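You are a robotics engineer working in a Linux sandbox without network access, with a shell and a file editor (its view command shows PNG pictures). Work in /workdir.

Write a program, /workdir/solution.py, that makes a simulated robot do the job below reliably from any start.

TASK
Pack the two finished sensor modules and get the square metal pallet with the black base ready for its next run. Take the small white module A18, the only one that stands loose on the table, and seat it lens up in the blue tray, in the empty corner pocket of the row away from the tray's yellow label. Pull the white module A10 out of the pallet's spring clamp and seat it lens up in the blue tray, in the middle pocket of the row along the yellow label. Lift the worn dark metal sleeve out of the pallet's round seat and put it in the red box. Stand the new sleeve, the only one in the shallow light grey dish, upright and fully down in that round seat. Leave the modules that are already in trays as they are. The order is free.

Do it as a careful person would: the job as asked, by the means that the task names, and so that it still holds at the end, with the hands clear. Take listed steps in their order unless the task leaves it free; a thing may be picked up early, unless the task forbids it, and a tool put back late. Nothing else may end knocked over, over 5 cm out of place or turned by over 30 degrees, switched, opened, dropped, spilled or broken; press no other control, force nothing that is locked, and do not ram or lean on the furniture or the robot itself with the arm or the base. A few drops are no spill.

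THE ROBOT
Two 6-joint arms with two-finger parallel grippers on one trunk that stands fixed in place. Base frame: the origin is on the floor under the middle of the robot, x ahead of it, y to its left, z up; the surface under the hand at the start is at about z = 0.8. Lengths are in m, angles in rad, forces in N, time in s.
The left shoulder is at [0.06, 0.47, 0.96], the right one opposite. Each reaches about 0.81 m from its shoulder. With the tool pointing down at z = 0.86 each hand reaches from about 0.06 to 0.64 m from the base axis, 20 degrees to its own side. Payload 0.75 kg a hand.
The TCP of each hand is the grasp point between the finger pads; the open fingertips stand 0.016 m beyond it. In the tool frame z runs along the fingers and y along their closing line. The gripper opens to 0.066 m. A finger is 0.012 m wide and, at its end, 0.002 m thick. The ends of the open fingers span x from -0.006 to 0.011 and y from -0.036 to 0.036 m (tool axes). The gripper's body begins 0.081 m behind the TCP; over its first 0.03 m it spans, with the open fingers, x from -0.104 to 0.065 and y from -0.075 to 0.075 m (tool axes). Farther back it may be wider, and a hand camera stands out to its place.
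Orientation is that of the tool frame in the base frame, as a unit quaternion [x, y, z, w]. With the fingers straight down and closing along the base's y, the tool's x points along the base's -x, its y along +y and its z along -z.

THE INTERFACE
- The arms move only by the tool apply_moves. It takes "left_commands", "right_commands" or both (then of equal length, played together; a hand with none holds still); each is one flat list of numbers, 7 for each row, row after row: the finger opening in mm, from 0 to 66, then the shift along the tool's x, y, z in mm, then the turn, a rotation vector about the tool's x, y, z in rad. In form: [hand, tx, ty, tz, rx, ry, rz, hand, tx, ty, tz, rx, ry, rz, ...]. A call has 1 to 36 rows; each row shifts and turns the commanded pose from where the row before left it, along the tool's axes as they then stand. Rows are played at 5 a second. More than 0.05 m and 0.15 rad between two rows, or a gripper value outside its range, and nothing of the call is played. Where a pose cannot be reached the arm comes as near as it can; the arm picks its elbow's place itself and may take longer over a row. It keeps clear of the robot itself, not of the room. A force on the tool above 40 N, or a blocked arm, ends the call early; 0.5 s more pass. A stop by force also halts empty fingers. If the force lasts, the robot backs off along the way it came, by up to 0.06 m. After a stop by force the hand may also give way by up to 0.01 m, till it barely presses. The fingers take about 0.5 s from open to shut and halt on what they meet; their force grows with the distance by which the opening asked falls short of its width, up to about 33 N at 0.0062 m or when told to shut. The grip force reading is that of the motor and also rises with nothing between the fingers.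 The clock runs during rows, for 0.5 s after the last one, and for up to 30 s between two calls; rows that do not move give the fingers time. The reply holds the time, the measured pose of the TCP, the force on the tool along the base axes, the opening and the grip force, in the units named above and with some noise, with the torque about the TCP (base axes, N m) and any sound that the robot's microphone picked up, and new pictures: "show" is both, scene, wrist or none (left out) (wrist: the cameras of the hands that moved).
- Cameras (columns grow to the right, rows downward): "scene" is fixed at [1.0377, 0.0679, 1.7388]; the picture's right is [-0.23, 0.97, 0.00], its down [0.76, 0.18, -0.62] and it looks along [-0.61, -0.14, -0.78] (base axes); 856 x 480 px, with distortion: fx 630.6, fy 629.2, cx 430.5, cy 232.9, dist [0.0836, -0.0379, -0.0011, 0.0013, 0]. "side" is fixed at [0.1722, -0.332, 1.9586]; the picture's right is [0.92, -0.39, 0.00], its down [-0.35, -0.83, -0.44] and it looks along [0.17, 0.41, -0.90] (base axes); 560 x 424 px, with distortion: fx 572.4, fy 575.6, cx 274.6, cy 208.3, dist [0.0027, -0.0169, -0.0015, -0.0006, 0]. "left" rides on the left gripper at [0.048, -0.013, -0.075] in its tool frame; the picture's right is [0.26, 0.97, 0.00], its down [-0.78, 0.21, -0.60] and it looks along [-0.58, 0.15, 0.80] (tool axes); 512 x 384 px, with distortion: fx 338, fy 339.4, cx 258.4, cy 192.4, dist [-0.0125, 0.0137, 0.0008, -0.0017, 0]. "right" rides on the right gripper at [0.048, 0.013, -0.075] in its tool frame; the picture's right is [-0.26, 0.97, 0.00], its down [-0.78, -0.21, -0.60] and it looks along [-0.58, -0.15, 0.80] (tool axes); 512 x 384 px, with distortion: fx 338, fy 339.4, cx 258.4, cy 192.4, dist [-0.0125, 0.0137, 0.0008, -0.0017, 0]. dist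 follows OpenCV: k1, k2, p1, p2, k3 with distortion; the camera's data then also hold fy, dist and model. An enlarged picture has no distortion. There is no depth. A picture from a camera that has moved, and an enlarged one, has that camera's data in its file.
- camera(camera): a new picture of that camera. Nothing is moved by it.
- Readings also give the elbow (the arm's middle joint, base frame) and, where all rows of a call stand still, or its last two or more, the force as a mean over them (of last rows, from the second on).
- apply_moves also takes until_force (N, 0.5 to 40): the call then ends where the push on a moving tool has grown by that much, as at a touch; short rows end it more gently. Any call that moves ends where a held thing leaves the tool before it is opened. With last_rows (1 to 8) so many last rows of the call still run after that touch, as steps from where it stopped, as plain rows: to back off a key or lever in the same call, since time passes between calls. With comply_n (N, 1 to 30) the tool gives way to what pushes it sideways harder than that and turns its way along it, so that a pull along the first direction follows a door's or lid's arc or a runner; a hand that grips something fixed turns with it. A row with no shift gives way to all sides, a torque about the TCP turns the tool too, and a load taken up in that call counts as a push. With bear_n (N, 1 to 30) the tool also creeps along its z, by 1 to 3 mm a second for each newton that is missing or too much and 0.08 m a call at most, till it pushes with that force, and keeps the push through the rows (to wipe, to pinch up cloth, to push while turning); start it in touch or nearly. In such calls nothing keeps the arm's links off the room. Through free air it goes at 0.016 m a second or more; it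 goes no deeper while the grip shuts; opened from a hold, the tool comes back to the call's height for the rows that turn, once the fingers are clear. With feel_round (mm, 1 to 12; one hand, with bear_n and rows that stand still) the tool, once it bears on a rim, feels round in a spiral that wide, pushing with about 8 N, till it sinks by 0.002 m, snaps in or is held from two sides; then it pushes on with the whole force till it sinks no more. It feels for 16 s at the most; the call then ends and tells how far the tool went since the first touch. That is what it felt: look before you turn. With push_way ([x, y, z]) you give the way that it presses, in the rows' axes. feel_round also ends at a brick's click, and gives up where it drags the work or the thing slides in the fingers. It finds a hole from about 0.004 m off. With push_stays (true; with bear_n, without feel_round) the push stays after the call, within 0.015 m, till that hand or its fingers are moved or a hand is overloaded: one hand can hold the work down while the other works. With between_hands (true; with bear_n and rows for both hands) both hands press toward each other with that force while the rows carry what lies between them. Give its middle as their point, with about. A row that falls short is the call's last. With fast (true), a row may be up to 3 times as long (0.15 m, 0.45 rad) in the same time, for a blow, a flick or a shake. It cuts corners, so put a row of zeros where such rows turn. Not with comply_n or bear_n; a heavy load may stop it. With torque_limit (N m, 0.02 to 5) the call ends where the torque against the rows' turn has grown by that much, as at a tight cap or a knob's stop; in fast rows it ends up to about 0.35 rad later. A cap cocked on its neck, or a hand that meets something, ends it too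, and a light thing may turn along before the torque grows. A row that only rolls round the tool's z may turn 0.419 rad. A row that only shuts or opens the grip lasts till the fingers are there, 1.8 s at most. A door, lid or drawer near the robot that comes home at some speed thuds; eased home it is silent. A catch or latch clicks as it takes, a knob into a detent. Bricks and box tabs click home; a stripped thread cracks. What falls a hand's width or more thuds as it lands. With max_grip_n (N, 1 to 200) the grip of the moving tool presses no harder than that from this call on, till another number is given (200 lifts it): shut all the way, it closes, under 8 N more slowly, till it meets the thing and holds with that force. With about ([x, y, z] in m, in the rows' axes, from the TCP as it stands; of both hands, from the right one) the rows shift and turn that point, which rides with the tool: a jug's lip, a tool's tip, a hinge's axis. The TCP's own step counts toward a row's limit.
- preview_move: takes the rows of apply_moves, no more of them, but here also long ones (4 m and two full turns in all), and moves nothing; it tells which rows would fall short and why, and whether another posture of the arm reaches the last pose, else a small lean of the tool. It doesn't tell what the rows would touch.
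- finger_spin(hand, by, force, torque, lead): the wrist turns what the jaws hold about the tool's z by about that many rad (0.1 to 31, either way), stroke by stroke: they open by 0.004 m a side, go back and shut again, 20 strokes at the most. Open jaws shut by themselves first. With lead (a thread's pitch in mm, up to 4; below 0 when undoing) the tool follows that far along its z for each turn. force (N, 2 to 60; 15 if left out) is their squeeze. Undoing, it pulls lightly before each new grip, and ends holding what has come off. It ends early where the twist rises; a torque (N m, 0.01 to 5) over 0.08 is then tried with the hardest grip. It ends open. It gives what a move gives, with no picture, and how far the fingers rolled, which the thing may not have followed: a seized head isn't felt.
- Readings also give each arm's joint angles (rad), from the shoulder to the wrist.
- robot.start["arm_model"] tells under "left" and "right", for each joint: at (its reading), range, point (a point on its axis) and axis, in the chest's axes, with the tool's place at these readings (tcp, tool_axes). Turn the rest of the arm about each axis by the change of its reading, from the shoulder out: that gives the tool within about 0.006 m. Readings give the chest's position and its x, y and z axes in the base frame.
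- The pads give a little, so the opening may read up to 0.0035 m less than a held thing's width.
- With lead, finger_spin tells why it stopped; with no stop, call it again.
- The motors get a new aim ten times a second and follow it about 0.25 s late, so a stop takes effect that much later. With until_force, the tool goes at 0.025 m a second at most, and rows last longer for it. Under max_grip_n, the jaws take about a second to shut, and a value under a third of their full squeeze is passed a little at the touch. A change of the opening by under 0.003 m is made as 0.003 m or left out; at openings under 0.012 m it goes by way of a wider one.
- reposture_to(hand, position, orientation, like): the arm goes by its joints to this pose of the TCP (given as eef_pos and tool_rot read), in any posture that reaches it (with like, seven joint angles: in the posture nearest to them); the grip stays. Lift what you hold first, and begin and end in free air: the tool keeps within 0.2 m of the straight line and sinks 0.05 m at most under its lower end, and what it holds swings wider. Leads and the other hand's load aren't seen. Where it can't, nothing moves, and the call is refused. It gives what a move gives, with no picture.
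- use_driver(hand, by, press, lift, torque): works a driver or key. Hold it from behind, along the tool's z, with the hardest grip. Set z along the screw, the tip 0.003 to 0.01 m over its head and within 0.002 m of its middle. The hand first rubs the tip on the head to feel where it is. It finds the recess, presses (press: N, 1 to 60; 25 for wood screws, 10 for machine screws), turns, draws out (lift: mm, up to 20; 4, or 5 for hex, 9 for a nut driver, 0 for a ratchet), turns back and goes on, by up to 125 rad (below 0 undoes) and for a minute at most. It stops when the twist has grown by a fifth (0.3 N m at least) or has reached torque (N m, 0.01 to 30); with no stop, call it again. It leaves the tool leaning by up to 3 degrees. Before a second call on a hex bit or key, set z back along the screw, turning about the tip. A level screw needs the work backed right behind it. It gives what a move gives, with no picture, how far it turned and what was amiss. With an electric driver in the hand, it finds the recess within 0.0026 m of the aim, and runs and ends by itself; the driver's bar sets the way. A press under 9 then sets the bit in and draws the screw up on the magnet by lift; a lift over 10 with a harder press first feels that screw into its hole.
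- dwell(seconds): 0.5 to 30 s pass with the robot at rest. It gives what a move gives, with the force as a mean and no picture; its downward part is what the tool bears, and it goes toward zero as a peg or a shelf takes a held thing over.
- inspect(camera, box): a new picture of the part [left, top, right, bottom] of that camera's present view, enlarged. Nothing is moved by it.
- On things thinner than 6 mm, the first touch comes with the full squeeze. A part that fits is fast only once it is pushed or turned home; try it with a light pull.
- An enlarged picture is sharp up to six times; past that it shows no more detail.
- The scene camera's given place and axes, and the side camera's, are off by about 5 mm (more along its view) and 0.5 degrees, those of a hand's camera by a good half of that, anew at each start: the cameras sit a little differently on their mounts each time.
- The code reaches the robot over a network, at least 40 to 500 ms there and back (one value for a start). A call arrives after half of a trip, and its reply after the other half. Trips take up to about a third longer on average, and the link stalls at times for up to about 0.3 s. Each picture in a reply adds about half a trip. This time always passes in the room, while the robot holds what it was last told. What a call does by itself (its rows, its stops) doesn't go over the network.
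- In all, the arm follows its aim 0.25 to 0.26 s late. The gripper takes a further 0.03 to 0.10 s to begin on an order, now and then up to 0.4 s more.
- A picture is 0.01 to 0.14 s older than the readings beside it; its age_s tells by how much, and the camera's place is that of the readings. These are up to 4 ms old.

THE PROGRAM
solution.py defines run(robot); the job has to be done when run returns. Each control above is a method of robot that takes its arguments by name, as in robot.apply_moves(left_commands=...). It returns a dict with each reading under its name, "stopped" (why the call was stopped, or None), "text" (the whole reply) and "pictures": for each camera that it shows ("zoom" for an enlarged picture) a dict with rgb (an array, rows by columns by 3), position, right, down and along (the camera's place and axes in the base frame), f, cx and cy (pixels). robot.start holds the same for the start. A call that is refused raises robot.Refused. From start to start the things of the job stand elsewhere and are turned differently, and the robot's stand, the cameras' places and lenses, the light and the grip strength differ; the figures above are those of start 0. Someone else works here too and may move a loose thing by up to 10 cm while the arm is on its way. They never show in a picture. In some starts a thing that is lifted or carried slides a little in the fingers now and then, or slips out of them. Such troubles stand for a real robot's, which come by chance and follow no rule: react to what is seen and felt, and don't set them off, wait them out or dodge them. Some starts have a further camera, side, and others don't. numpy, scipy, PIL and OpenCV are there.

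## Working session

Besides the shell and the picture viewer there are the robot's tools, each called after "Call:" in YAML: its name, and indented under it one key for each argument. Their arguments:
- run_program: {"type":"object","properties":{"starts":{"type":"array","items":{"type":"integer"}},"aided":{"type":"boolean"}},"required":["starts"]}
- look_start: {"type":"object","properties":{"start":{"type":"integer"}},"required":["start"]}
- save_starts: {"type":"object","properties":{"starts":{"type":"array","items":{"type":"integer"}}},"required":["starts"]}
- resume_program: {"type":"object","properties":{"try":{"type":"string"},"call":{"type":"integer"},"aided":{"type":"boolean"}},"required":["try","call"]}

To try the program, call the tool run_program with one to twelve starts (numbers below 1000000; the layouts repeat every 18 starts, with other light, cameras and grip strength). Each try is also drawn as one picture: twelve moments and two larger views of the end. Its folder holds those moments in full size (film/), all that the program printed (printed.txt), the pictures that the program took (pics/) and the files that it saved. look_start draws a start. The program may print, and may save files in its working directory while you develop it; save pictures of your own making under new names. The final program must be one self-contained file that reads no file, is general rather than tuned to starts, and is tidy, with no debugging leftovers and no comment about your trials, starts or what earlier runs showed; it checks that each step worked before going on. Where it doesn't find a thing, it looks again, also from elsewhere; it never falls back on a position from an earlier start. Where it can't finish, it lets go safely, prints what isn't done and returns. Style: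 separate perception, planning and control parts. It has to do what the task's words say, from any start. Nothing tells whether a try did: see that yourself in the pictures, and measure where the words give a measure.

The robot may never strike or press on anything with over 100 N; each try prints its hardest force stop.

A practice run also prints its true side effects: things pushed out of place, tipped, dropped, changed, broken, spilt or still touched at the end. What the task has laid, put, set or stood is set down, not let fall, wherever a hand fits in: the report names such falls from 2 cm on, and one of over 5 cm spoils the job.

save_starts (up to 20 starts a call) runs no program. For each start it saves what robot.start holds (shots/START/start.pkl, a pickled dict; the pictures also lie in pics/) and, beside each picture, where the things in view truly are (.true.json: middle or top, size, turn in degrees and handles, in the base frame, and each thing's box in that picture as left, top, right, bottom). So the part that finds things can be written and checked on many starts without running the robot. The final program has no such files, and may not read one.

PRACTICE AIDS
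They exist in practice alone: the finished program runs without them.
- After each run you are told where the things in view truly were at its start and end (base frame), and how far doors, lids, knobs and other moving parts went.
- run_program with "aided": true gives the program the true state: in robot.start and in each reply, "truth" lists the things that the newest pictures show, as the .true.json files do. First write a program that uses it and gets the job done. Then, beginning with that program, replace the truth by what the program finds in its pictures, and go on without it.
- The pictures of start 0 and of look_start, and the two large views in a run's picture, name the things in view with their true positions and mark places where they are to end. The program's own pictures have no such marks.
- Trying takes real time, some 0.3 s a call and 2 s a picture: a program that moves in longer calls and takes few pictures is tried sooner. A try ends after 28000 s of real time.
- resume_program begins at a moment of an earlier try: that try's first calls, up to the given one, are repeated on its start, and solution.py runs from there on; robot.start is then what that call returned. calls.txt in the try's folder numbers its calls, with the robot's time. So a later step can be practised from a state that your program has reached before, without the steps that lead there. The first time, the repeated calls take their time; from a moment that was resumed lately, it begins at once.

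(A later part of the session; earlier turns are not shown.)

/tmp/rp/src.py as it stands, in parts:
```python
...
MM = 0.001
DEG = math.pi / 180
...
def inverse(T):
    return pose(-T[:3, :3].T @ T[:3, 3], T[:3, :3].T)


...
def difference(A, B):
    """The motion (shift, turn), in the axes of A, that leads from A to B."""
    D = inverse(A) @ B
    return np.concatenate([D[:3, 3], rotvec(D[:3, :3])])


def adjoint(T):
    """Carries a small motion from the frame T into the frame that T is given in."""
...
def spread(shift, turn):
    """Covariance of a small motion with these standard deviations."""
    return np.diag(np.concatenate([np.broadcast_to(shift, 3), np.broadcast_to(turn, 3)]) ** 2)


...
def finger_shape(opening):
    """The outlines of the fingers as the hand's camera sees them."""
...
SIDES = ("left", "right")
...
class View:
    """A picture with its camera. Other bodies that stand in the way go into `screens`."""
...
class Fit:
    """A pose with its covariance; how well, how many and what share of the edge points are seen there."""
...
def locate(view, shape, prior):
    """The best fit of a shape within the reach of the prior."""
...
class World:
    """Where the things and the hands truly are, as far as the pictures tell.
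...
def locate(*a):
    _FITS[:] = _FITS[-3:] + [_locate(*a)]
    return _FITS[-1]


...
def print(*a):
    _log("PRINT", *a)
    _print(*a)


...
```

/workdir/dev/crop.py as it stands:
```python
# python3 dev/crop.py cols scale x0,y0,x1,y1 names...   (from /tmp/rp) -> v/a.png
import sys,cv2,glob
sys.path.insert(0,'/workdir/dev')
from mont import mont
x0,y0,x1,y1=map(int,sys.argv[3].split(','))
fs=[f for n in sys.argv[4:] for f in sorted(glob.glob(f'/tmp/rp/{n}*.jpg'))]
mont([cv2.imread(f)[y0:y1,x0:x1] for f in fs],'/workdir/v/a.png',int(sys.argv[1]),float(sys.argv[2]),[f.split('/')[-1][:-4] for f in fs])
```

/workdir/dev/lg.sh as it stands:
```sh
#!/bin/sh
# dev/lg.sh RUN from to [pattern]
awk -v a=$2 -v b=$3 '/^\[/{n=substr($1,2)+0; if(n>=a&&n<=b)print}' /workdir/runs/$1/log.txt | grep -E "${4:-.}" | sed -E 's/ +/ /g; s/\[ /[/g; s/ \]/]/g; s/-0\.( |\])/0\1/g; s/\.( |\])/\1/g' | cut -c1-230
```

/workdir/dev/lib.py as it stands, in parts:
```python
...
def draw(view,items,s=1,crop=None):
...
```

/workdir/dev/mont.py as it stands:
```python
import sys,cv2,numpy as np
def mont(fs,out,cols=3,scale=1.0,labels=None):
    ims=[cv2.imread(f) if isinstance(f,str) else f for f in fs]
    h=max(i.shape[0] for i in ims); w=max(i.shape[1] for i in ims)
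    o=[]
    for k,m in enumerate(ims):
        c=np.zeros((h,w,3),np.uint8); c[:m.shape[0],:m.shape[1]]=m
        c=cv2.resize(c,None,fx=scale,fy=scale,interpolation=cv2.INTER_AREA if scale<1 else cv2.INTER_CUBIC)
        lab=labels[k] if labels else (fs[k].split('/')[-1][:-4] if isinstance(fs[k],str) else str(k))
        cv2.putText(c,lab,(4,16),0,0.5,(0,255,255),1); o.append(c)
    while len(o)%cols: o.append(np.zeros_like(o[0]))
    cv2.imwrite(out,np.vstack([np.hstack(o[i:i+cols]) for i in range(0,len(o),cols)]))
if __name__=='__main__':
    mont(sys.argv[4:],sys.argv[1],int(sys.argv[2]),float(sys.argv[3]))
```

```bash
cd /workdir && python3 - <<'EOF'
import pickle
R=pickle.load(open('runs/013_start13/rec.pkl','rb'))
for n in (38,39,40,50,51,52):
    r=R[n][2]; print(n,r['right_opening'],r['right_gripper_force'],r['time'],r['right_eef_pos'],[ (t['centre'],t['yaw']) for t in r.get('truth',[])[2:3]])
EOF
dev/lg.sh 013_start13 56 280 'PLAN|HOLD|PRINT|PUT|LETGO' | cut -c1-140; python3 dev/crop.py 3 0.55 0,0,1024,768 038_A10 050_A10 037_A10 047_A10
```

```text
38 0.0467 0.1 144.8 [0.2754, 0.0793, 0.8764] [([0.284, 0.076, 0.872], -90.0)]
39 0.0437 33.2 146.7 [0.2755, 0.0791, 0.8765] [([0.284, 0.077, 0.872], -90.0)]
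40 0.0528 0.0 148.3 [0.2759, 0.079, 0.8767] [([0.284, 0.077, 0.872], -90.0)]
50 0.0346 0.1 183.1 [0.2864, 0.0786, 0.8768] [([0.284, 0.077, 0.872], -90.0)]
51 0.0327 32.9 185.1 [0.2862, 0.0787, 0.8767] [([0.284, 0.077, 0.872], -90.0)]
52 0.0414 0.2 186.4 [0.2886, 0.0785, 0.8768] [([0.282, 0.076, 0.872], -90.0)]
[59] PRINT the fingers did not close on A10
[61] PLAN A10 right w 34 tilt -20 to tray [291.8 -117.8 804.8] yaw -91
[67] PRINT the fingers did not close on A10
[69] PLAN A10 right w 34 tilt 20 to tray [292.4 -117.7 804.5] yaw 89
[80] PRINT the fingers did not close on A10
[82] PLAN A10 right w 22 tilt 10 to tray [292.2 -117.9 804.5] yaw 89
[94] PRINT the right hand does not settle
[95] PLAN A10 left w 22 tilt -20 to tray [292.5 -118 804.5] yaw -91
[108] PRINT the left hand does not settle
[109] PLAN A10 left w 34 tilt 0 to pallet [365.1 52.2 847] yaw -121
[116] HOLD A10 n 180 mid [2.8 -0.1 11.1] axis [-0.2 0 -57.3]
[117] PLAN A10 left w 33 tilt -0 to pallet [365.1 52 846.9] yaw -121
[123] LETGO A10 settled 0.63 askew 0.62 [0.3 0.1 -0.4 0.1 -0.4 0] [0.4 0.1 -0.6 -0.2 -0.7 -0.1] true [70 170 56] tilt 0
[124] PUT A10 [0.8 0.5 0.1 0.3 -0.2 0.1] true [70 170 56] tilt 0 play [-0.1 -18.4 -9.5 1.4 1.1 0.8 2.3 16.3 5.1 1.5 2.5 3 -42.9 26.4] err [-
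[124] PRINT Not done: A10
[124] PLAN A18 right w 22 tilt 0 to tray [344.7 -172.7 803.9] yaw -91
[127] PRINT A18 is not where it was
[133] PLAN A18 right w 22 tilt 0 to tray [345.5 -172.7 803.5] yaw 89
[141] HOLD A18 n 182 mid [2.7 -1.1 11.5] axis [0.4 0.2 -57.3]
[142] PLAN A18 right w 21 tilt 0 to tray [345.6 -172.7 803.5] yaw 89
[160] PRINT A18 does not go down into its place
[161] PLAN A18 right w 21 tilt 0 to tray [346.6 -172.3 803.4] yaw -90
[180] PRINT A18 does not go down into its place
[181] PLAN A18 right w 21 tilt 0 to tray [347.6 -171.5 803.6] yaw -90
[199] PRINT A18 does not go down into its place
[200] PLAN A18 right w 21 tilt 0 to tray [348.2 -171 803.6] yaw 90
[216] PRINT A18 does not go down into its place
[217] PLAN A18 right w 21 tilt 0 to tray [348.3 -171.2 803.2] yaw 90
[233] PRINT A18 does not go down into its place
[234] PLAN A18 right w 21 tilt 0 to tray [348.5 -171.5 803.2] yaw -90
[251] PRINT A18 does not go down into its place
[252] PLAN A18 right w 21 tilt 0 to None [425 -185 800] yaw -60
[259] LETGO A18 settled 0.63 askew 0.64 [-0.2 0.2 0.3 -0.3 -0.6 0.1] [0 0 -0.5 -0.4 -0.1 0.1] true [76 -15 9] tilt 0
[260] PUT A18 [-0.7 0.7 0 0 0 0.3] true [76 -15 9] tilt 0 play [0.2 -14.5 -10.2 0.2 0 2.2 1.8 16.6 5.1 1.1 2.8 0.8 -37.7 41.9] err [0.2 0 0.
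[260] PRINT Not done: A18
[260] PLAN new left w 15 tilt -5 to pallet [331.5 92.4 847.2] yaw 15
[272] HOLD new n 89 mid [3.6 0 15.3] axis [-5 0 -57.1]
[273] PLAN new left w 14 tilt -5 to pallet [331.6 92.5 847.1] yaw 15
[279] LETGO new settled 0.62 askew 0.62 [-0.1 0.6 0.4 0.3 0.2 0] [0 0.8 0.2 1.1 0.2 -0.1] true [0 0 11] tilt 0
[280] PUT new [-0.4 0.1 0 -0.1 0.3 0] true [0 0 11] tilt 0 play [0.4 -16.5 -10.3 1.2 0.4 -0.4 1.9 15.8 7.3 1.5 3 3.5 -48.2 28.8] err [-0.8 0
```

View /workdir/v/a.png

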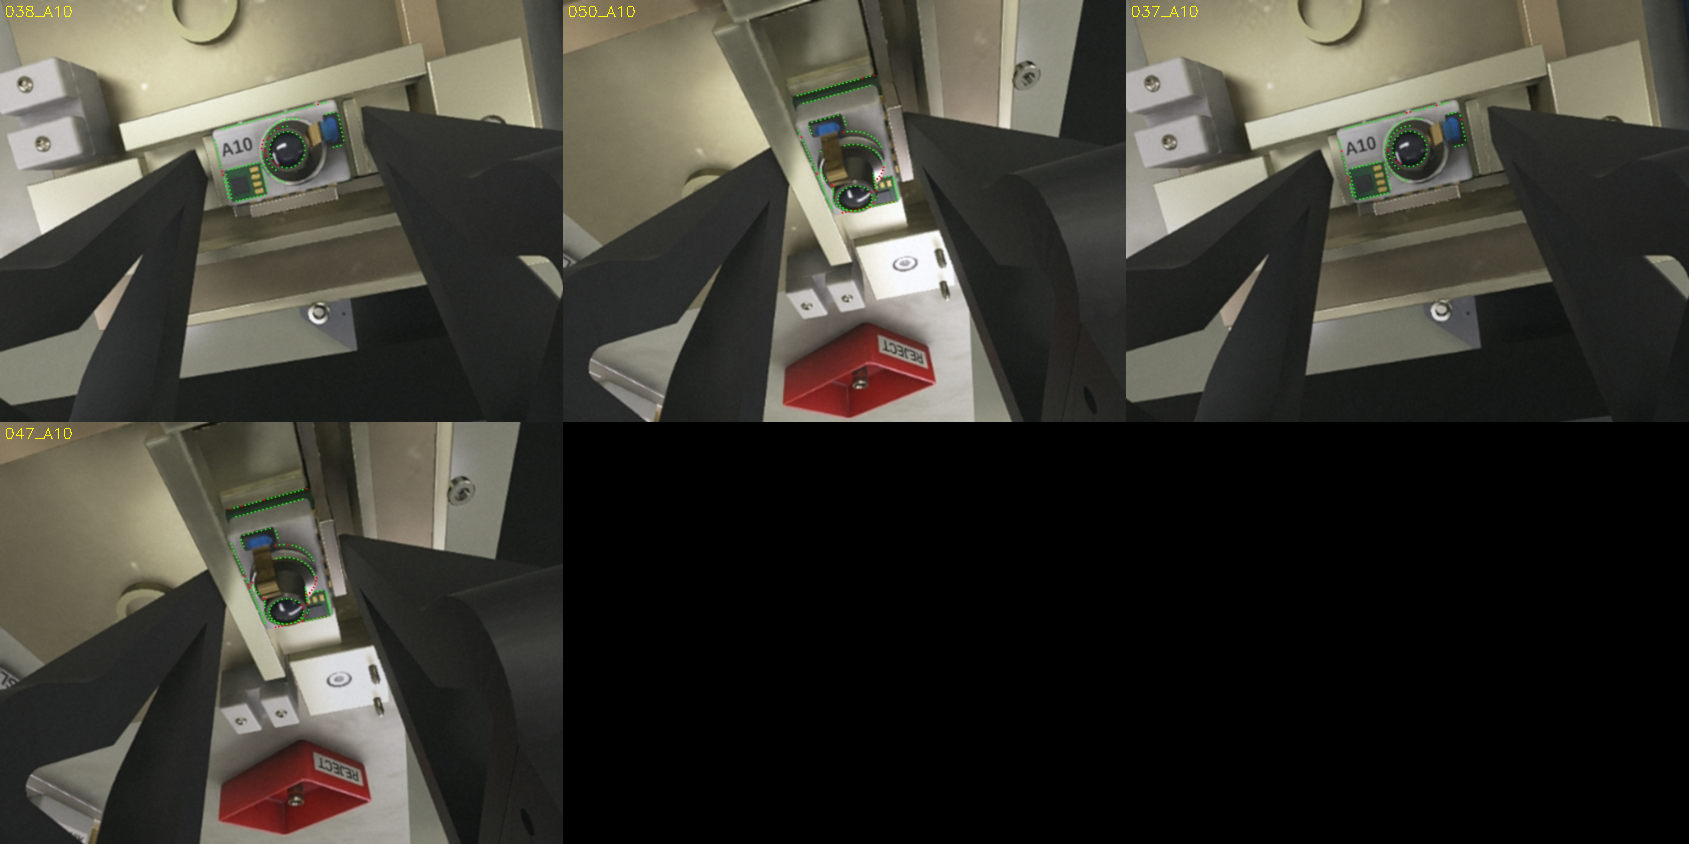

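```bash
cd /workdir && grep -h " cal " runs/01[23]_start*/log.txt | sed -E 's/ +/ /g' | awk '{$1="";$2=""; printf "%s;", $0; if (NR%4==0) print ""}'; echo; dev/lg.sh 013_start13 141 152 'held|bend|obs|STEER' | cut -c1-150; dev/lg.sh 013_start13 0 28 'SURVEY|cal'
```

```text
  left 0.59 [-1.8 -3.7 -3.6 0.1 -0. 0.2];  right 0.69 [-2.4 0.4 0.9 -0.1 -0. -0.1];  left 0.73 [-1.8 2.3 -1. -0. 0. -0.1];  right 0.39 [0. 0. 0. 0. 0. 0.];
  left 0.61 [ 1.3 0.9 -2.3 -0. 0. -0. ];  right 0.51 [ 1.1 1.2 -2.2 -0. 0. -0.1];  left 0.71 [-1.7 1.1 -2.8 -0. -0. 0.2];  right 0.45 [-0.5 -2.1 -3.1 0.1 -0. 0.2];
  left 0.69 [-2.2 1. -1.6 -0.1 -0.1 0.2];  right 0.64 [-1.2 1.7 -0.8 0. -0. 0. ];  left 0.59 [ 2.9 -0.8 1.1 -0. 0. 0.1];  right 0.56 [ 0.9 -2.5 -6.4 0.1 0. 0.2];
  left 0.74 [ 2.3 -0.5 -2.5 -0. 0.1 -0. ];  right 0.79 [ 2.1 -0.6 -4.5 0. 0. 0.1];  left 0.56 [-0.4 1.2 1.2 -0. 0. -0.1];  right 0.60 [-1.3 4.6 4.1 0. -0.1 -0.1];
  left 0.72 [-0.2 -1.5 -1.6 0.1 -0. -0.2];  right 0.69 [-2. -2.4 -7.2 0.1 -0.1 0.1];  left 0.74 [-2.4 3.4 1. -0.1 -0. -0.1];  right 0.59 [ 0.8 -2.3 1.4 -0. 0. -0. ];
  left 0.72 [ 1.5 2.4 3.1 -0. 0. 0.2];  right 0.38 [0. 0. 0. 0. 0. 0.];  left 0.75 [-0.8 1.8 3.3 -0. -0. -0.2];  right 0.68 [-0.7 -1. -5.5 0.1 0. 0. ];
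  left 0.65 [ 0.9 -1. 2.1 0.1 0. -0.2];  right 0.67 [ 0.9 1.7 -0.5 -0. 0. -0.1];  left 0.76 [ 0.2 -1.9 -0.7 0. 0. -0. ];  right 0.73 [-1.9 -0.2 0.7 0. -0. -0.3];
  left 0.83 [ 0.3 1.5 -0.5 -0. 0. -0. ];  right 0.73 [-0.3 1.2 6.2 0. -0. 0. ];  left 0.74 [ 2.3 -0.5 -2.5 -0. 0.1 -0. ];  right 0.79 [ 2.1 -0.6 -4.5 0. 0. 0.1];
  left 0.57 [-0.4 1.2 1.2 -0. 0. -0.1];  right 0.59 [-1.3 4.6 4.1 0. -0.1 -0.1];  left 0.60 [-0.3 0.2 2. -0. -0. -0.2];  right 0.61 [ 2.6 0.6 -0. -0. 0.1 -0. ];

[141] obs ri A18 sc 0.54 n 211 sh 0.93 inn [0.1 -0.2 0.2 0 -0.2 -0.3]
[142] bend 1.16 dq [0 -54 -30 0 84 1] miss [1 -1 3.5 0 1.3 -4.1] mm [1.3 0.5 0.5]
[142] held A18 still 0.68 slid 0.68 [0 0 0 0 0.1 0.1] true [73 42 44] tilt 0
[143] bend 1.58 dq [58 -262 424 -5 -160 -1169] miss [-0.5 1.1 1.6 0 2 -0.4] mm [0.6 0.9 0.9]
[143] held A18 still 0.54 slid 0.55 [-0.2 0 -0.2 0.3 0.8 0] true [-1 0 53] tilt 1
[143] held A18 still 0.54 slid 0.55 [-0.2 0 -0.2 0.3 0.8 0] true [-1 0 53] tilt 1
[143] obs ri tray sc 0.47 n 297 sh 0.39 inn [0.6 0.5 1.1 -0.5 0.2 0.3]
[144] bend 1.58 dq [1 51 9 -4 -47 -2] miss [0 0.3 1.3 -1.9 -3.2 -1.5] mm [-0.3 0.1 0.4]
[144] held A18 still 0.53 slid 0.56 [-0.3 0.1 0 0.2 1.2 -0.1] true [-1 0 30] tilt 0
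[144] obs ri tray sc 0.44 n 257 sh 0.34 inn [0 -0.3 0.1 0 0 0.1]
[144] STEER 1 miss [-0.4 0.4 0.3]
[145] bend 1.59 dq [-1 18 9 -2 -29 -4] miss [-0.8 2.5 -3.4 -1.7 4.6 5.4] mm [-0.5 0.4 0.2]
[145] held A18 still 0.51 slid 0.55 [-0.3 0 -0.3 0.3 1.3 0] true [-1 0 20] tilt 0
[145] obs ri tray sc 0.42 n 259 sh 0.34 inn [-0.1 -0.1 0.3 0.1 0 0.1]
[145] STEER 1 miss [-0.4 0.5 0]
[146] bend 1.60 dq [-1 15 2 0 -15 3] miss [-1 9.9 -1.2 -0.1 -2 0.9] mm [0 0.7 3.8]
[146] held A18 still 0.52 slid 0.56 [-0.2 0 -0.3 0.3 1.3 -0.1] true [0 1 17] tilt 1
[146] obs ri tray sc 0.43 n 254 sh 0.35 inn [0 -0.1 0 0 0 0]
[147] bend 1.60 dq [-1 14 0 0 -7 0] miss [-1.5 13.6 0.1 0.4 0.5 -0.2] mm [1 1.9 5.7]
[147] held A18 still 0.52 slid 0.56 [-0.2 0 -0.2 0.3 1 -0.1] true [0 1 17] tilt 1
[147] obs ri tray sc 0.42 n 249 sh 0.34 inn [0.7 0.9 0 0 0 0.1]
[148] bend 1.59 dq [-2 -4 -7 1 24 -3] miss [-0.1 0.3 4.4 2.7 -2.9 1.1] mm [1.1 0.5 1.2]
[148] held A18 still 0.50 slid 0.54 [-0.2 0 -0.4 0.3 1.3 0] true [0 0 21] tilt 0
[148] obs ri tray sc 0.44 n 256 sh 0.34 inn [0.3 0.3 0 0 0 0]
[149] bend 1.59 dq [0 1 2 2 -2 1] miss [1.2 -0.5 -0.9 -5 2 5.6] mm [-0.2 0.2 -0.4]
[149] held A18 still 0.50 slid 0.53 [-0.2 0 -0.3 0.3 1.1 0] true [-1 0 20] tilt 0
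[149] obs ri tray sc 0.42 n 259 sh 0.35 inn [0.1 -0.1 -0.1 0 0 0]
[149] STEER 2 miss [-0.4 0.4 -0.4]
[150] bend 1.59 dq [1 14 3 -4 -16 5] miss [-0.4 8.1 3.1 1 -6.2 1.9] mm [0.7 0.8 4.2]
[150] held A18 still 0.50 slid 0.56 [-0.4 0.1 -0.2 0.3 1.7 -0.2] true [-1 -1 17] tilt 0
[150] obs ri tray sc 0.40 n 268 sh 0.37 inn [0.4 0.6 0.2 0 0 0.1]
[151] bend 1.59 dq [0 13 1 1 -10 1] miss [0.8 12.6 2.7 -1.5 -10.5 1.6] mm [0.5 0.4 5.9]
[151] held A18 still 0.50 slid 0.55 [-0.4 0.1 -0.2 0.3 1.6 -0.1] true [0 -1 17] tilt 0
[151] obs ri tray sc 0.39 n 268 sh 0.36 inn [0.3 0.3 0.1 0 0 0]
[152] bend 1.59 dq [0 -7 -2 -1 13 2] miss [1.1 -6 7 -1.1 -0.2 5.8] mm [1.5 1.1 -0.8]
[152] held A18 still 0.50 slid 0.54 [-0.2 0 -0.4 0.3 1.2 0] true [0 0 20] tilt 0
[152] obs ri tray sc 0.44 n 254 sh 0.34 inn [0 -0.2 -0.3 0 0 0]
[13] cal left 0.72 [1.5 2.4 3.1 0 0 0.2]
[14] cal right 0.38 [0 0 0 0 0 0]
[14] SURVEY {'pallet': (308, 86, -1), 'tray': (314, -113, -1), 'box': (349, 358, 122), 'dish': (506, 137, 93), 'post': (536, -200, -1), (1, 1): (342, -59, -91), 'new': (506, 137, -1), 'A18': (437, -76, -154), 'A10': (278, 83, -91)
```

```bash
cd /workdir && cat > dev/g5.py <<'EOF'
from lib import *
ims=[]
for d in sorted(glob.glob('/workdir/runs/01[23]_start*')):
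    R=pickle.load(open(d+'/rec.pkl','rb'))
    def fat(rep): return dict(rep,pictures={k:dict(c,rgb=cv2.imdecode(c['rgb'],1)) for k,c in rep['pictures'].items()})
    st=fat(R[0][2]); w=World(st)
    for side in SIDES:
        h=w.hands[side]; m0=h.mount.copy(); out=[]
        cands=[(0,st)]+[(n,fat(r)) for n,(nm,kw,r) in enumerate(R[:70]) if n and side in r['pictures']]
        op=st[side+'_opening']; k=0
        for n,r in cands:
            op=r.get(side+'_opening',op)
            if r.get(side+'_gripper_force',0)>3 or k>6: continue
            k+=1
            h.mount=m0.copy(); h.opening=op
            v=View(r['pictures'][side],side); v.pose=m0
            A=adjoint(m0); fit=locate(v,finger_shape(op),Fit(np.eye(4),A@spread(3*MM,0.3*DEG)@A.T))
            dd=difference(m0,inverse(fit.pose)@m0)[:3]*1000
            out.append('%d:%.2f(%.1f %.1f %.1f)'%(op*1000,fit.score,*dd))
            if fit.score<0.47 and op>0.06: ims.append(draw(v,[(finger_shape(op),fit.pose)]))
        print(d[-7:],side[0],' '.join(out[:5]))
mont(ims[:9],'/workdir/v/a.png',3,1.0)
EOF
cd dev && python3 g5.py | head -24
```

```text
_start0 l 66:0.69(-1.8 -3.7 -3.6) 66:0.59(-1.8 -3.7 -3.6) 28:0.74(-1.8 -3.8 -3.7) 28:0.72(-1.9 -3.8 -3.8) 28:0.65(-1.9 -3.8 -3.8)
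_start0 r 66:0.70(-2.3 0.5 0.8) 66:0.69(-2.4 0.4 0.9) 22:0.73(-2.3 0.1 1.9) 22:0.82(-2.3 -0.0 2.1) 22:0.74(-2.3 0.0 1.9)
_start1 l 65:0.80(-1.8 2.2 -1.1) 65:0.73(-1.8 2.3 -1.0) 28:0.72(-1.7 2.2 -1.1) 28:0.69(-1.8 2.1 -0.6) 28:0.63(-1.7 2.2 -1.1)
_start1 r 65:0.73(-3.9 0.9 0.4) 65:0.39(-3.9 0.9 0.4)
_start2 l 66:0.76(1.3 0.8 -2.3) 66:0.61(1.3 0.9 -2.3) 28:0.74(1.3 0.8 -2.5) 28:0.75(1.3 0.8 -2.6) 28:0.72(1.3 0.9 -2.7)
_start2 r 66:0.74(1.1 1.3 -2.2) 66:0.51(1.1 1.2 -2.2) 35:0.86(1.0 1.1 -1.9) 35:0.85(1.1 1.1 -1.9) 35:0.85(1.1 1.1 -1.9)
_start4 l 66:0.82(-1.7 1.0 -2.7) 66:0.71(-1.7 1.1 -2.8) 28:0.74(-1.7 1.0 -3.1) 28:0.75(-1.7 1.0 -3.1) 28:0.71(-1.7 1.0 -3.2)
_start4 r 66:0.66(-0.5 -2.2 -3.0) 66:0.45(-0.5 -2.1 -3.1) 35:0.66(-0.6 -2.5 -2.3) 35:0.60(-1.6 -3.7 3.3) 35:0.79(-0.6 -2.4 -2.4)
_start5 l 66:0.70(-2.2 1.0 -1.7) 66:0.69(-2.2 1.0 -1.6) 27:0.71(-2.2 0.8 -1.0) 27:0.67(-2.2 0.8 -1.1) 27:0.62(-2.2 0.9 -1.5)
_start5 r 66:0.73(-1.1 1.7 -0.7) 66:0.64(-1.2 1.7 -0.8)
_start6 l 66:0.84(2.9 -0.9 1.1) 66:0.59(2.9 -0.8 1.1) 28:0.77(2.9 -0.9 0.9) 28:0.76(2.9 -0.9 0.9) 28:0.73(2.9 -0.9 0.8)
_start6 r 66:0.63(0.9 -2.4 -6.4) 66:0.56(0.9 -2.5 -6.4) 47:0.87(0.8 -2.6 -6.1) 47:0.86(0.8 -2.6 -6.2) 47:0.86(0.8 -2.6 -6.2)
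_start7 l 66:0.73(2.2 -0.5 -2.4) 66:0.74(2.3 -0.5 -2.5) 27:0.79(2.3 -0.7 -1.8) 27:0.74(2.3 -0.7 -1.9) 27:0.73(2.3 -0.6 -2.0)
_start7 r 66:0.72(2.2 -0.5 -4.6) 66:0.79(2.1 -0.6 -4.5) 22:0.34(1.6 -2.2 1.2) 22:0.44(2.1 -1.1 -3.2) 22:0.60(2.1 -1.1 -3.2)
_start8 l 65:0.80(-0.4 1.1 1.2) 65:0.56(-0.4 1.2 1.2) 28:0.73(-0.4 1.2 0.5) 28:0.77(-0.4 1.2 0.5) 28:0.74(-0.4 1.2 0.4)
_start8 r 65:0.71(-1.3 4.8 4.1) 65:0.60(-1.3 4.6 4.1) 22:0.85(-1.2 4.7 3.6) 22:0.85(-1.2 4.7 3.6) 22:0.85(-1.2 4.7 3.7)
start10 l 65:0.64(-0.3 -1.5 -1.5) 65:0.72(-0.2 -1.5 -1.6) 28:0.73(-0.1 -1.6 -1.8) 28:0.75(-0.1 -1.5 -1.8) 28:0.73(-0.1 -1.5 -1.8)
start10 r 65:0.66(-1.9 -2.4 -7.1) 65:0.69(-2.0 -2.4 -7.2)
start11 l 66:0.80(-2.4 3.4 1.0) 66:0.74(-2.4 3.4 1.0) 28:0.77(-2.3 3.4 0.6) 28:0.76(-2.3 3.4 0.6) 28:0.76(-2.3 3.4 0.5)
start11 r 66:0.67(0.9 -2.3 1.4) 66:0.59(0.8 -2.3 1.4) 47:0.68(0.9 -2.4 1.5) 47:0.65(0.8 -2.3 1.0) 47:0.67(0.9 -2.3 1.4)
start13 l 66:0.74(1.5 2.4 3.1) 66:0.72(1.5 2.4 3.1) 28:0.77(1.5 2.4 2.5) 28:0.77(1.5 2.4 2.5) 28:0.76(1.5 2.5 2.5)
start13 r 66:0.73(0.9 2.6 -4.3) 66:0.38(0.9 2.6 -4.4) 47:0.73(1.0 2.5 -4.2) 47:0.72(1.0 2.5 -4.3) 47:0.68(0.9 2.5 -4.3)
start14 l 66:0.70(-0.8 1.9 3.1) 66:0.75(-0.8 1.8 3.3) 28:0.73(-0.7 1.9 2.7) 28:0.71(-0.7 1.9 2.6) 28:0.72(-0.7 1.8 2.6)
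start14 r 66:0.75(-0.6 -1.0 -5.6) 66:0.68(-0.7 -1.0 -5.5) 47:0.74(-0.6 -1.1 -5.2) 47:0.73(-0.6 -1.0 -5.2) 47:0.73(-0.6 -1.0 -5.3)
```

View /workdir/v/a.png

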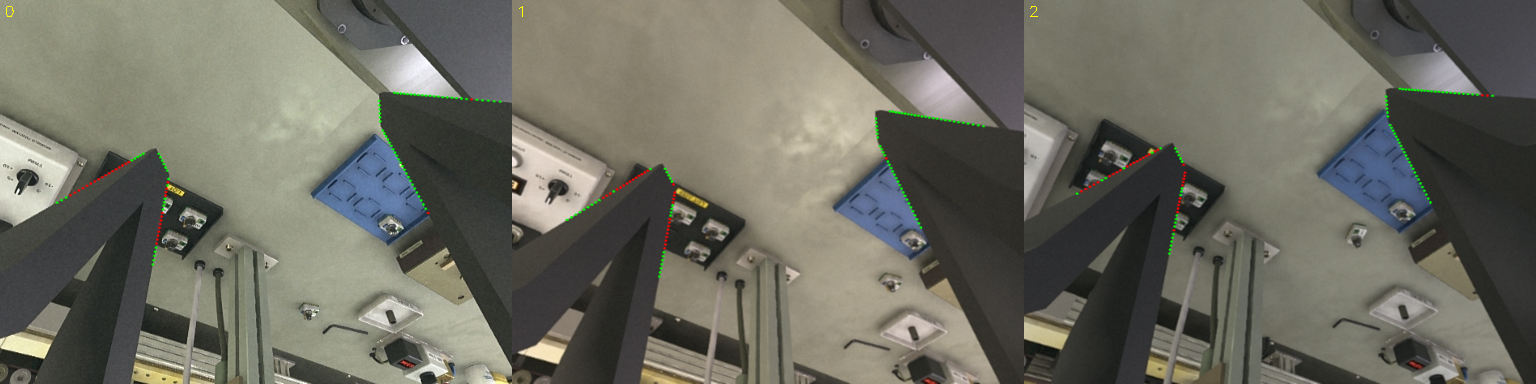

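```bash
cd /workdir && dev/lg.sh 013_start10 66 86 'PLAN|PRINT|obs|move|search|try|bend' | cut -c1-130 | head -44; echo; dev/lg.sh 013_start16 50 57 'PLAN|PRINT|obs|move|bend' | cut -c1-150;  echo; dev/lg.sh 013_start7 53 92 'PLAN|PRINT|HOLD|STEER|A18 still' | cut -c1-150 | uniq -f1 | head -30
```

```text
[66] move l t=254 rows 10 open 20.9 F [-17 20.9 0.6]
[66] bend 0.49 dq [-30 147 -226 59 80 -105] miss [1.4 4.8 4.5 -12.1 -3.8 7.5] mm [0.6 -0.2 3.9]
[66] obs le tray sc 0.62 n 194 sh 0.22 inn [-0.3 0.5 -0.1 0.4 0.2 -0.1]
[67] move l t=257 rows 7 open 20.9 F [14.8 -16.9 -0.5]
[67] bend 0.47 dq [1 13 -13 -4 12 -3] miss [0.9 -5.1 1.4 -4.2 6.1 4.5] mm [0.7 -0.3 -2.7]
[67] obs le tray sc 0.56 n 205 sh 0.23 inn [0.2 -0.2 0.2 0 0.1 -0.1]
[68] move l t=262 rows 12 open 20.9 F [0.9 -0.7 -0.2]
[68] bend 0.46 dq [1 -1 -8 -4 13 2] miss [0.8 5.2 -10.3 -4.1 1.6 2.2] mm [-0.8 1.1 -0.7]
[68] obs le tray sc 0.57 n 207 sh 0.23 inn [0 -0.1 0.4 0 0.1 0]
[69] move l t=265 rows 7 open 20.9 F [-10 11 -0.4]
[69] bend 0.46 dq [1 19 -6 -13 -13 15] miss [0.3 5.7 -4.3 -0.9 6.2 -4.4] mm [0.8 -0.4 2.7]
[69] obs le tray sc 0.55 n 214 sh 0.24 inn [0.1 0.1 -0.2 0.1 0 0]
[70] move l t=268 rows 7 open 20.9 F [-19.5 21.5 -0.7]
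[70] bend 0.46 dq [0 7 -7 0 8 -5] miss [0.3 1 -0.5 -3.7 -4.4 -0.3] mm [-0.5 0.6 -0.2]
[70] obs le tray sc 0.52 n 231 sh 0.26 inn [0.1 0.2 -0.1 0 0 -0.1]
[71] move l t=271 rows 7 open 20.9 F [-18.1 21.5 -1]
[71] bend 0.46 dq [1 0 2 -6 -5 4] miss [0.9 3.5 2.5 -6.8 -2.6 5.8] mm [0.2 -0.2 2.7]
[71] obs le tray sc 0.55 n 220 sh 0.25 inn [0.1 -0.1 0 -0.1 0 0]
[72] move l t=275 rows 11 open 20.9 F [-9.9 11.9 -0.5]
[72] bend 0.47 dq [1 3 3 -9 -4 7] miss [-1.2 2.4 -15.7 5.4 14 -3.5] mm [0.6 1.1 -3]
[72] obs le tray sc 0.50 n 212 sh 0.25 inn [0 0.1 0 0.1 -0.1 -0.1]
[73] move l t=279 rows 11 open 20.9 F [13.6 -15.6 -0.4]
[73] bend 0.46 dq [-2 3 -17 9 15 -5] miss [-0.3 4.4 -10.5 3.3 6.5 -5.9] mm [-0.1 0.5 -0.4]
[73] obs le tray sc 0.54 n 227 sh 0.26 inn [-0.2 -0.1 -0.3 -0.1 0.1 0]
[74] move l t=282 rows 9 open 20.9 F [12.2 -14.2 1.2]
[74] bend 0.47 dq [0 15 -6 -6 -6 6] miss [0.5 5.4 -2.7 -4.4 5.7 -3.2] mm [1.1 -0.4 2.8]
[74] obs le tray sc 0.49 n 193 sh 0.23 inn [0.3 0.1 0.1 0 0 0]
[75] move l t=286 rows 8 open 20.9 F [-2 4.6 1]
[75] bend 0.47 dq [1 8 -1 -7 2 1] miss [0.8 6.2 -1.7 -1.9 -0.9 0.8] mm [-0.2 -0.4 3.4]
[75] obs le tray sc 0.46 n 200 sh 0.24 inn [-0.4 -0.2 0.2 0.1 0.1 0.1]
[76] move l t=288 rows 2 open 29.8 F [-21 25.1 1.3]
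[77] move l t=292 rows 12 open 29.8 F [15.8 -17.2 -1.3]
[77] bend 0.72 dq [35 -196 257 -47 -33 83] miss [1.2 1.1 -3 2.4 5.4 -6.2] mm [-0.3 -0.7 0.2]
[77] obs le tray sc 0.56 n 239 sh 0.29 inn [0.2 0.6 0.5 0.1 0 0.1]
[77] obs le A18 sc 0.42 n 181 sh 0.91 inn [0.2 0.3 0.3 0 0.2 0.4]
[77] PLAN new left w 15 tilt 0 to pallet [420.2 145.2 846.9] yaw 30
[78] move l t=294 rows 2 open 26.7 F [12.9 -16.1 -0.9]
[79] move l t=301 rows 29 open 26.7 F [18.4 -3.6 3.3]
[79] bend 0.90 dq [655 -268 174 601 574 81] miss [1.1 0.7 -0.6 1.5 4.6 0.8] mm [0.6 -1 0.2]
[79] obs le dish sc 0.13 n 127 sh 0.48 inn [0 0 0 0 0 0]
[79] obs le new sc -0.07 n 73 sh 1.00 inn [0 0 0 0 0 0]
[79] obs le new sc 0.12 n 72 sh 1.00 inn [0 0 0 0 0 0]
[79] PRINT dish is not where it was
[80] move l t=309 rows 28 open 26.7 F [7.3 -2.2 6.7]

[50] move l t=180 rows 36 open 41.8 F [6.2 -4.5 2.7]
[51] move l t=181 rows 3 open 41.8 F [5.5 -1.8 7.4]
[51] bend 1.68 dq [603 -1319 1029 -218 462 -1534] miss [-7.5 5.1 6.8 2.8 -2.2 -6.7] mm [0.3 1 3.1]
[52] move r t=182 rows 2 open 47.1 F [-3.2 -0.4 -1]
[53] move r t=189 rows 31 open 47.1 F [-10.8 -11.6 -2.8]
[53] bend 0.94 dq [362 1177 -753 -53 -969 686] miss [-1.4 -21.3 20 8 -19.5 -5.1] mm [0.5 0 -7.7]
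[53] obs ri A18 sc 0.51 n 220 sh 1.00 inn [-5.1 -4 -3.5 0.4 0.3 -0.1]
[54] TRUTH A18 moved [551 7 814] [619 25 814] tilt 0 yaw -42.0
[54] move r t=192 rows 10 open 47.1 F [4.5 4.7 1.4]
[54] bend 0.85 dq [2 84 -66 7 -47 4] miss [-0.9 -7.7 9.1 -4.6 -4.2 1.9] mm [-0.2 1.5 -1.9]
[54] obs ri A18 sc -0.08 n 218 sh 1.00 inn [0 0 0 0 0 0]
[54] obs ri A18 sc 0.52 n 236 sh 1.00 inn [28.4 61.7 6.2 3.9 -1.1 10.2]
[55] move r t=195 rows 13 open 47.1 F [10.4 9.2 -0.1]
[55] PRINT the right arm did not get there (stopped in row 7 (right hand): the force on the tool passed its limit at 40 N (the readings are from after
[56] move r t=198 rows 12 open 47.1 F [11.2 12.2 -3.6]
[56] bend 0.67 dq [-5 -174 186 4 -12 -8] miss [-1.7 8.5 1.3 -9.3 4.6 7.3] mm [-0.6 2.7 7]
[56] PLAN A18 left w 22 tilt -35 to tray [477.1 -76.2 804.3] yaw -90
[57] move r t=207 rows 36 open 47.1 F [3.8 3.1 1.4]
[57] bend 1.68 dq [-301 -1289 1014 -112 905 -384] miss [19.1 25.5 -13.9 -14.2 16.9 10.7] mm [-1.6 -2.2 1.5]

[57] PRINT the left hand does not settle
[58] PLAN A10 left w 9 tilt -29 to tray [467 -70 804.3] yaw -90
[61] STEER 2 miss [0.5 -0.4 1.9]
[62] STEER 1 miss [0 0.6 -0.1]
[65] STEER 1 miss [0 -0.2 -1.5]
[72] STEER 5 miss [-0.7 -0.2 -1]
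[76] PLAN A18 right w 10 tilt -45 to tray [520.4 -124.5 803.9] yaw -91
[80] STEER 1 miss [-1.7 0.8 0.4]
[83] STEER 3 miss [-0.1 -0.1 0.6]
[84] STEER 1 miss [0.2 -0.8 1]
[85] HOLD A18 n 125 mid [7.6 -0.7 29.1] axis [-40.3 0.1 -40.7]
[86] held A18 still 0.70 slid 0.70 [-0.2 0 0 -0.1 0.2 0] true [83 154 32] tilt 1
[86] PRINT no way to bring A18 to its place
[88] PRINT Not done: A18
[88] PLAN new left w 15 tilt -30 to pallet [505.6 140.4 847.3] yaw 15
```

```bash
cd /workdir && cat > dev/pic.py <<'EOF'
# python3 dev/pic.py RUN cols scale calls...  -> v/a.png (raw pictures of those calls)
import sys,pickle,cv2
sys.path.insert(0,'/workdir/dev')
from mont import mont
R=pickle.load(open(f'/workdir/runs/{sys.argv[1]}/rec.pkl','rb')); ims=[];names=[]
for n in sys.argv[4:]:
    for k,c in R[int(n)][2]['pictures'].items(): ims.append(cv2.imdecode(c['rgb'],1)[...,::-1].copy()); names.append(f'{n} {k}')
mont(ims,'/workdir/v/a.png',int(sys.argv[2]),float(sys.argv[3]),names)
EOF
python3 - <<'EOF'
import pickle
R=pickle.load(open('/workdir/runs/013_start10/rec.pkl','rb')); last=None
for n,(nm,kw,r) in enumerate(R):
    for t in r.get('truth',[]):
        if t['name']=='pressure knob':
            s=str({k:v for k,v in t.items() if k not in('box','boxes','name')})[:200]
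            if s!=last: print(n,nm,s,r.get('left_eef_pos'))
            last=s
EOF
dev/lg.sh 013_start10 80 86 'PLAN|PRINT|obs|move|search|try|bend' | cut -c1-130; python3 dev/pic.py 013_start10 2 1.0 79 81 82 
```

```text
0 start {'centre': [0.535, 0.37, 0.866], 'handles': [[0.535, 0.37, 0.873]], 'moves': 'turns', 'axis': [0.0, 0.0, -1.0], 'pivot': [0.535, 0.37, 0.858], 'now': 0.0, 'shut_open': [-90.0, 45.0]} [0.4027, 0.3577, 1.0867]
92 apply_moves {'centre': [0.535, 0.37, 0.866], 'handles': [[0.535, 0.37, 0.873]], 'moves': 'turns', 'axis': [0.0, 0.0, -1.0], 'pivot': [0.535, 0.37, 0.858], 'now': 0.8, 'shut_open': [-90.0, 45.0]} [0.5556, 0.3678, 0.8783]
93 apply_moves {'centre': [0.535, 0.37, 0.866], 'handles': [[0.535, 0.37, 0.873]], 'moves': 'turns', 'axis': [0.0, 0.0, -1.0], 'pivot': [0.535, 0.37, 0.858], 'now': 6.7, 'shut_open': [-90.0, 45.0]} [0.2603, 0.3775, 1.0994]
[80] move l t=309 rows 28 open 26.7 F [7.3 -2.2 6.7]
[80] bend 1.68 dq [-241 -1089 777 5 353 -691] miss [5.2 6.2 3.2 -0.4 3.2 -1.7] mm [-0.2 -1.1 2.3]
[81] obs sc pallet sc 0.54 n 700 sh 1.00 inn [0 -0.1 -0.1 0 0 0]
[81] obs sc tray sc 0.45 n 260 sh 0.98 inn [-0.1 1.1 -0.3 -0.3 0 0.3]
[81] obs sc box sc 0.74 n 134 sh 1.00 inn [-0.1 -0.3 0.1 0.1 0 0]
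[81] obs sc post sc 0.60 n 415 sh 1.00 inn [-0.1 -0.4 0 -0.1 0 0.1]
[81] search scene r68 [('0.40', 535, 366), ('0.40', 535, 366), ('0.39', 520, 381)]
[81] try sc [534.5 365.8] sc 0.79 n 52 sh 0.25
[81] obs sc dish sc 0.79 n 52 sh 0.25 inn [0.1 0.1 0 0 0 0]
[81] PLAN new left w 15 tilt 0 to pallet [420.2 145.2 846.9] yaw -45
[82] move l t=312 rows 2 open 26.7 F [6.9 -1.8 5.4]
[83] move l t=319 rows 27 open 26.7 F [-17.3 3.4 -5.3]
[83] bend 0.90 dq [236 1095 -777 0 -339 -626] miss [-1 0.7 -3.9 2.2 2.3 -3.1] mm [-0.5 0.2 -0.8]
[83] obs le dish sc 0.04 n 92 sh 0.35 inn [0 0 0 0 0 0]
[83] obs le new sc 0.19 n 56 sh 0.79 inn [0 0 0 0 0 0]
[83] obs le new sc 0.19 n 56 sh 0.79 inn [0 0 0 0 0 0]
[83] PRINT dish is not where it was
[84] move l t=326 rows 27 open 26.7 F [4.5 -1.2 1.1]
[84] bend 1.68 dq [-232 -1088 774 2 344 623] miss [1.8 2 1.8 3.2 0.6 8.3] mm [-0.3 -1 1]
[85] obs sc pallet sc 0.54 n 700 sh 1.00 inn [0 0 0 0 0 0]
[85] obs sc tray sc 0.45 n 260 sh 0.98 inn [0 0.2 0 -0.1 -0.1 0.1]
[85] obs sc box sc 0.74 n 134 sh 1.00 inn [-0.1 -0.1 0.1 0.1 0 0]
[85] obs sc post sc 0.60 n 415 sh 1.00 inn [0 -0.2 0 0 0 0]
[85] search scene r68 [('0.40', 535, 366), ('0.40', 535, 366), ('0.39', 520, 381)]
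[85] try sc [534.6 365.8] sc 0.79 n 52 sh 0.25
[85] obs sc dish sc 0.79 n 52 sh 0.25 inn [0.1 0.1 0 0 0 0]
[85] PLAN new left w 15 tilt 0 to pallet [420.2 145.2 846.9] yaw -45
[86] move l t=329 rows 2 open 26.7 F [3.3 -0.5 0.2]
```

View /workdir/v/a.png

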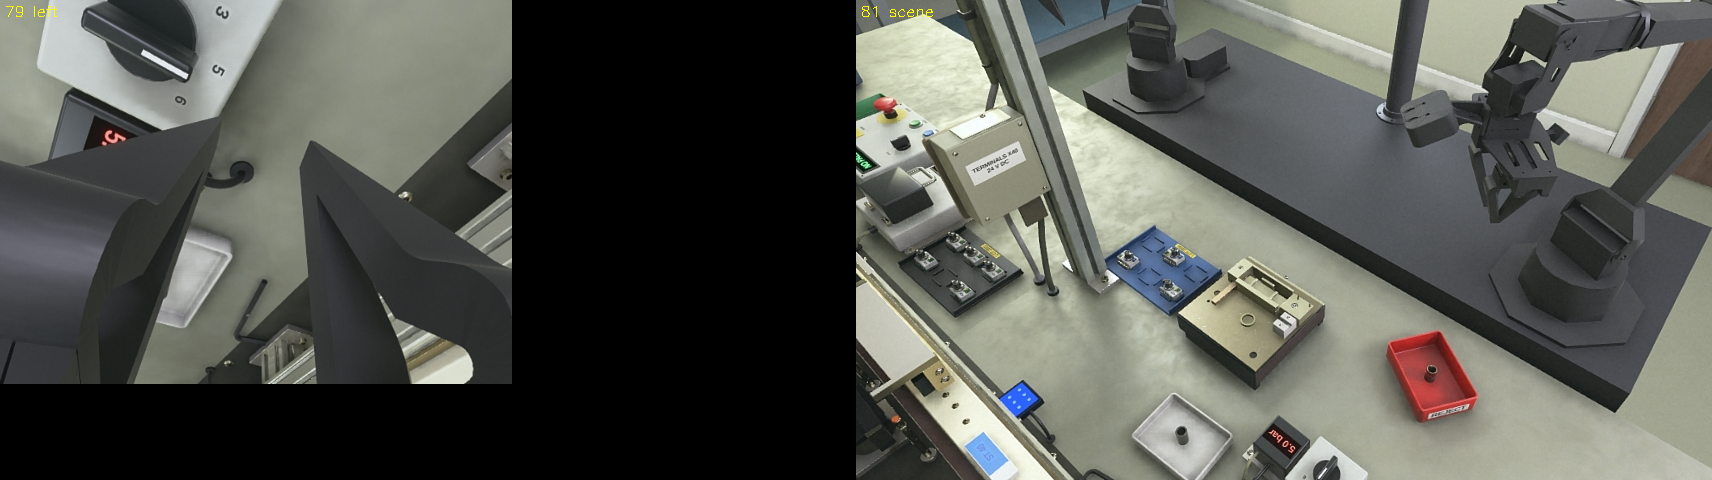

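```bash
cd /workdir && dev/lg.sh 013_start10 0 15 'search|try|obs' | cut -c1-150 | head -24; for d in runs/01[23]_start*; do grep -A2 -E "search [a-z]+ r68 " $d/log.txt | head -6 | tail -3 | sed -E 's/ +/ /g; s/obs.*//' | tr '\n' ' ' | cut -c1-150; echo; done
```

```text
[4] search scene r113 [('0.54', 408, 139), ('0.21', 647, -218), ('0.19', 402, 159)]
[5] try sc [408 139.1] sc 0.63 n 700 sh 1.00
[5] obs sc pallet sc 0.63 n 700 sh 1.00 inn [0.2 -0.1 -1.8 0.1 -0.7 0]
[5] search scene r104 [('0.43', 412, -57), ('0.36', 412, -56), ('0.32', 624, -315)]
[6] try sc [411.6 -56.8] sc 0.53 n 700 sh 1.00
[6] obs sc tray sc 0.53 n 700 sh 1.00 inn [-2.1 -6.2 -0.5 0 0.2 -0.4]
[6] search scene r68 [('0.74', 314, 397), ('0.35', 751, -99), ('0.35', 751, -99)]
[7] try sc [314.5 396.7] sc 0.44 n 268 sh 1.00
[7] obs sc box sc 0.44 n 268 sh 1.00 inn [0.6 0.5 4.4 0.6 -0.4 0.5]
[7] search scene r68 [('0.42', 778, -231), ('0.41', 266, 511), ('0.40', 543, 369)]
[8] try sc [778.1 -230.8] sc 0.38 n 186 sh 1.00
[9] try sc [266 510.9] sc 0.06 n 186 sh 1.00
[9] try sc [542.8 368.6] sc 0.79 n 52 sh 0.25
[9] obs sc dish sc 0.79 n 52 sh 0.25 inn [0.1 0 0 0 0 0]
[9] search scene r135 [('0.60', 495, -152), ('0.60', 495, -152), ('0.52', 497, -146)]
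[10] try sc [494.9 -151.9] sc 0.73 n 201 sh 0.48
[10] obs sc post sc 0.73 n 201 sh 0.48 inn [-0.2 -0.2 0.3 -0.1 -0.1 0]
[11] obs sc tray sc 0.54 n 700 sh 0.99 inn [-0.2 -0.3 -0.5 0 0 0]
[12] search scene r20 [('0.54', 565, 76), ('0.15', 561, 75), ('0.04', 565, 81)]
[12] obs sc A18 sc 0.54 n 227 sh 1.00 inn [0.2 -0.7 -0.1 0 0 0]
[13] obs si pallet sc 0.60 n 700 sh 1.00 inn [-14.9 -10.4 -2.8 -0.1 0.7 0.3]
[13] obs si tray sc 0.19 n 254 sh 1.00 inn [-0.1 0 0 0 0 0]
[13] obs si dish sc 0.01 n 105 sh 1.00 inn [0 0 0 0 0 0]
[13] obs si post sc 0.49 n 293 sh 1.00 inn [4 2.7 -0.1 0.3 0 0.6]
[6] search scene r68 [('0.69', 610, 170), ('0.63', 274, 128), ('0.63', 274, 114)] [7] try sc [609.6 170.4] sc 0.71 n 237 sh 1.00 [7]  

[7] search scene r68 [('0.69', 533, 187), ('0.33', 263, -103), ('0.31', 273, 468)] [8] try sc [532.6 186.8] sc 0.68 n 264 sh 1.00 [8]  

[7] search scene r68 [('0.75', 527, 177), ('0.49', 247, 114), ('0.40', 551, 379)] [8] try sc [526.9 176.6] sc 0.70 n 237 sh 1.00 [8]  

[7] search scene r68 [('0.61', 531, 180), ('0.40', 535, 396), ('0.40', 535, 396)] [8] try sc [531.5 180. ] sc 0.67 n 264 sh 1.00 [8]  

[7] search scene r68 [('0.65', 590, 186), ('0.41', 620, -464), ('0.37', 615, -290)] [8] try sc [589.9 185.9] sc 0.70 n 225 sh 1.00 [8]  

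[7] search scene r68 [('0.62', 513, 241), ('0.43', 580, 423), ('0.42', 676, -398)] [8] try sc [512.9 241.2] sc 0.70 n 264 sh 1.00 [8]  

[7] search scene r68 [('0.43', 360, -18), ('0.39', 584, 395), ('0.39', 268, -378)] [8] try sc [360.4 -18.4] sc 0.07 n 186 sh 1.00 [9] try sc [583.8 39

[6] search scene r68 [('0.75', 502, 178), ('0.28', 233, 452), ('0.25', 249, 313)] [7] try sc [502.1 177.8] sc 0.72 n 264 sh 1.00 [7]  

[7] search scene r68 [('0.42', 778, -231), ('0.41', 266, 511), ('0.40', 543, 369)] [8] try sc [ 778.1 -230.8] sc 0.38 n 186 sh 1.00 [9] try sc [266. 5

[6] search scene r68 [('0.28', 581, 5), ('0.28', 581, 5), ('0.20', 606, -9)] [7] try sc [580.7 5.4] sc 0.15 n 264 sh 1.00 [8] try sc [580.7 5.4] sc 0.

[6] search scene r68 [('0.67', 511, 133), ('0.41', 276, 214), ('0.35', 290, 207)] [7] try sc [510.7 133. ] sc 0.68 n 264 sh 1.00 [7]  

[7] search scene r68 [('0.49', 627, 143), ('0.44', 716, -169), ('0.35', 295, 274)] [8] try sc [626.6 143.2] sc 0.71 n 199 sh 0.88 [8]  

[7] search scene r68 [('0.30', 581, -8), ('0.28', 278, 135), ('0.28', 728, -472)] [8] try sc [581. -7.8] sc 0.20 n 264 sh 1.00 [9] try sc [278.3 135.1

[7] search scene r68 [('0.43', 644, 236), ('0.41', 299, 471), ('0.40', 299, 468)] [8] try sc [644. 236.3] sc 0.70 n 262 sh 0.99 [8]  

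[7] search scene r68 [('0.70', 640, 91), ('0.42', 242, 465), ('0.24', 257, 518)] [8] try sc [640. 91.] sc 0.72 n 264 sh 1.00 [8]  

[7] search scene r68 [('0.43', 360, -18), ('0.39', 584, 395), ('0.39', 268, -378)] [8] try sc [360.4 -18.4] sc 0.08 n 186 sh 1.00 [9] try sc [583.8 39

[6] search scene r68 [('0.75', 502, 178), ('0.29', 233, 462), ('0.25', 249, 313)] [7] try sc [502.1 177.8] sc 0.72 n 264 sh 1.00 [7]  

[7] search scene r68 [('0.50', 258, 152), ('0.46', 518, 385), ('0.46', 294, 365)] [8] try sc [258.5 152. ] sc 0.28 n 88 sh 0.37 [9] try sc [517.6 385.
```

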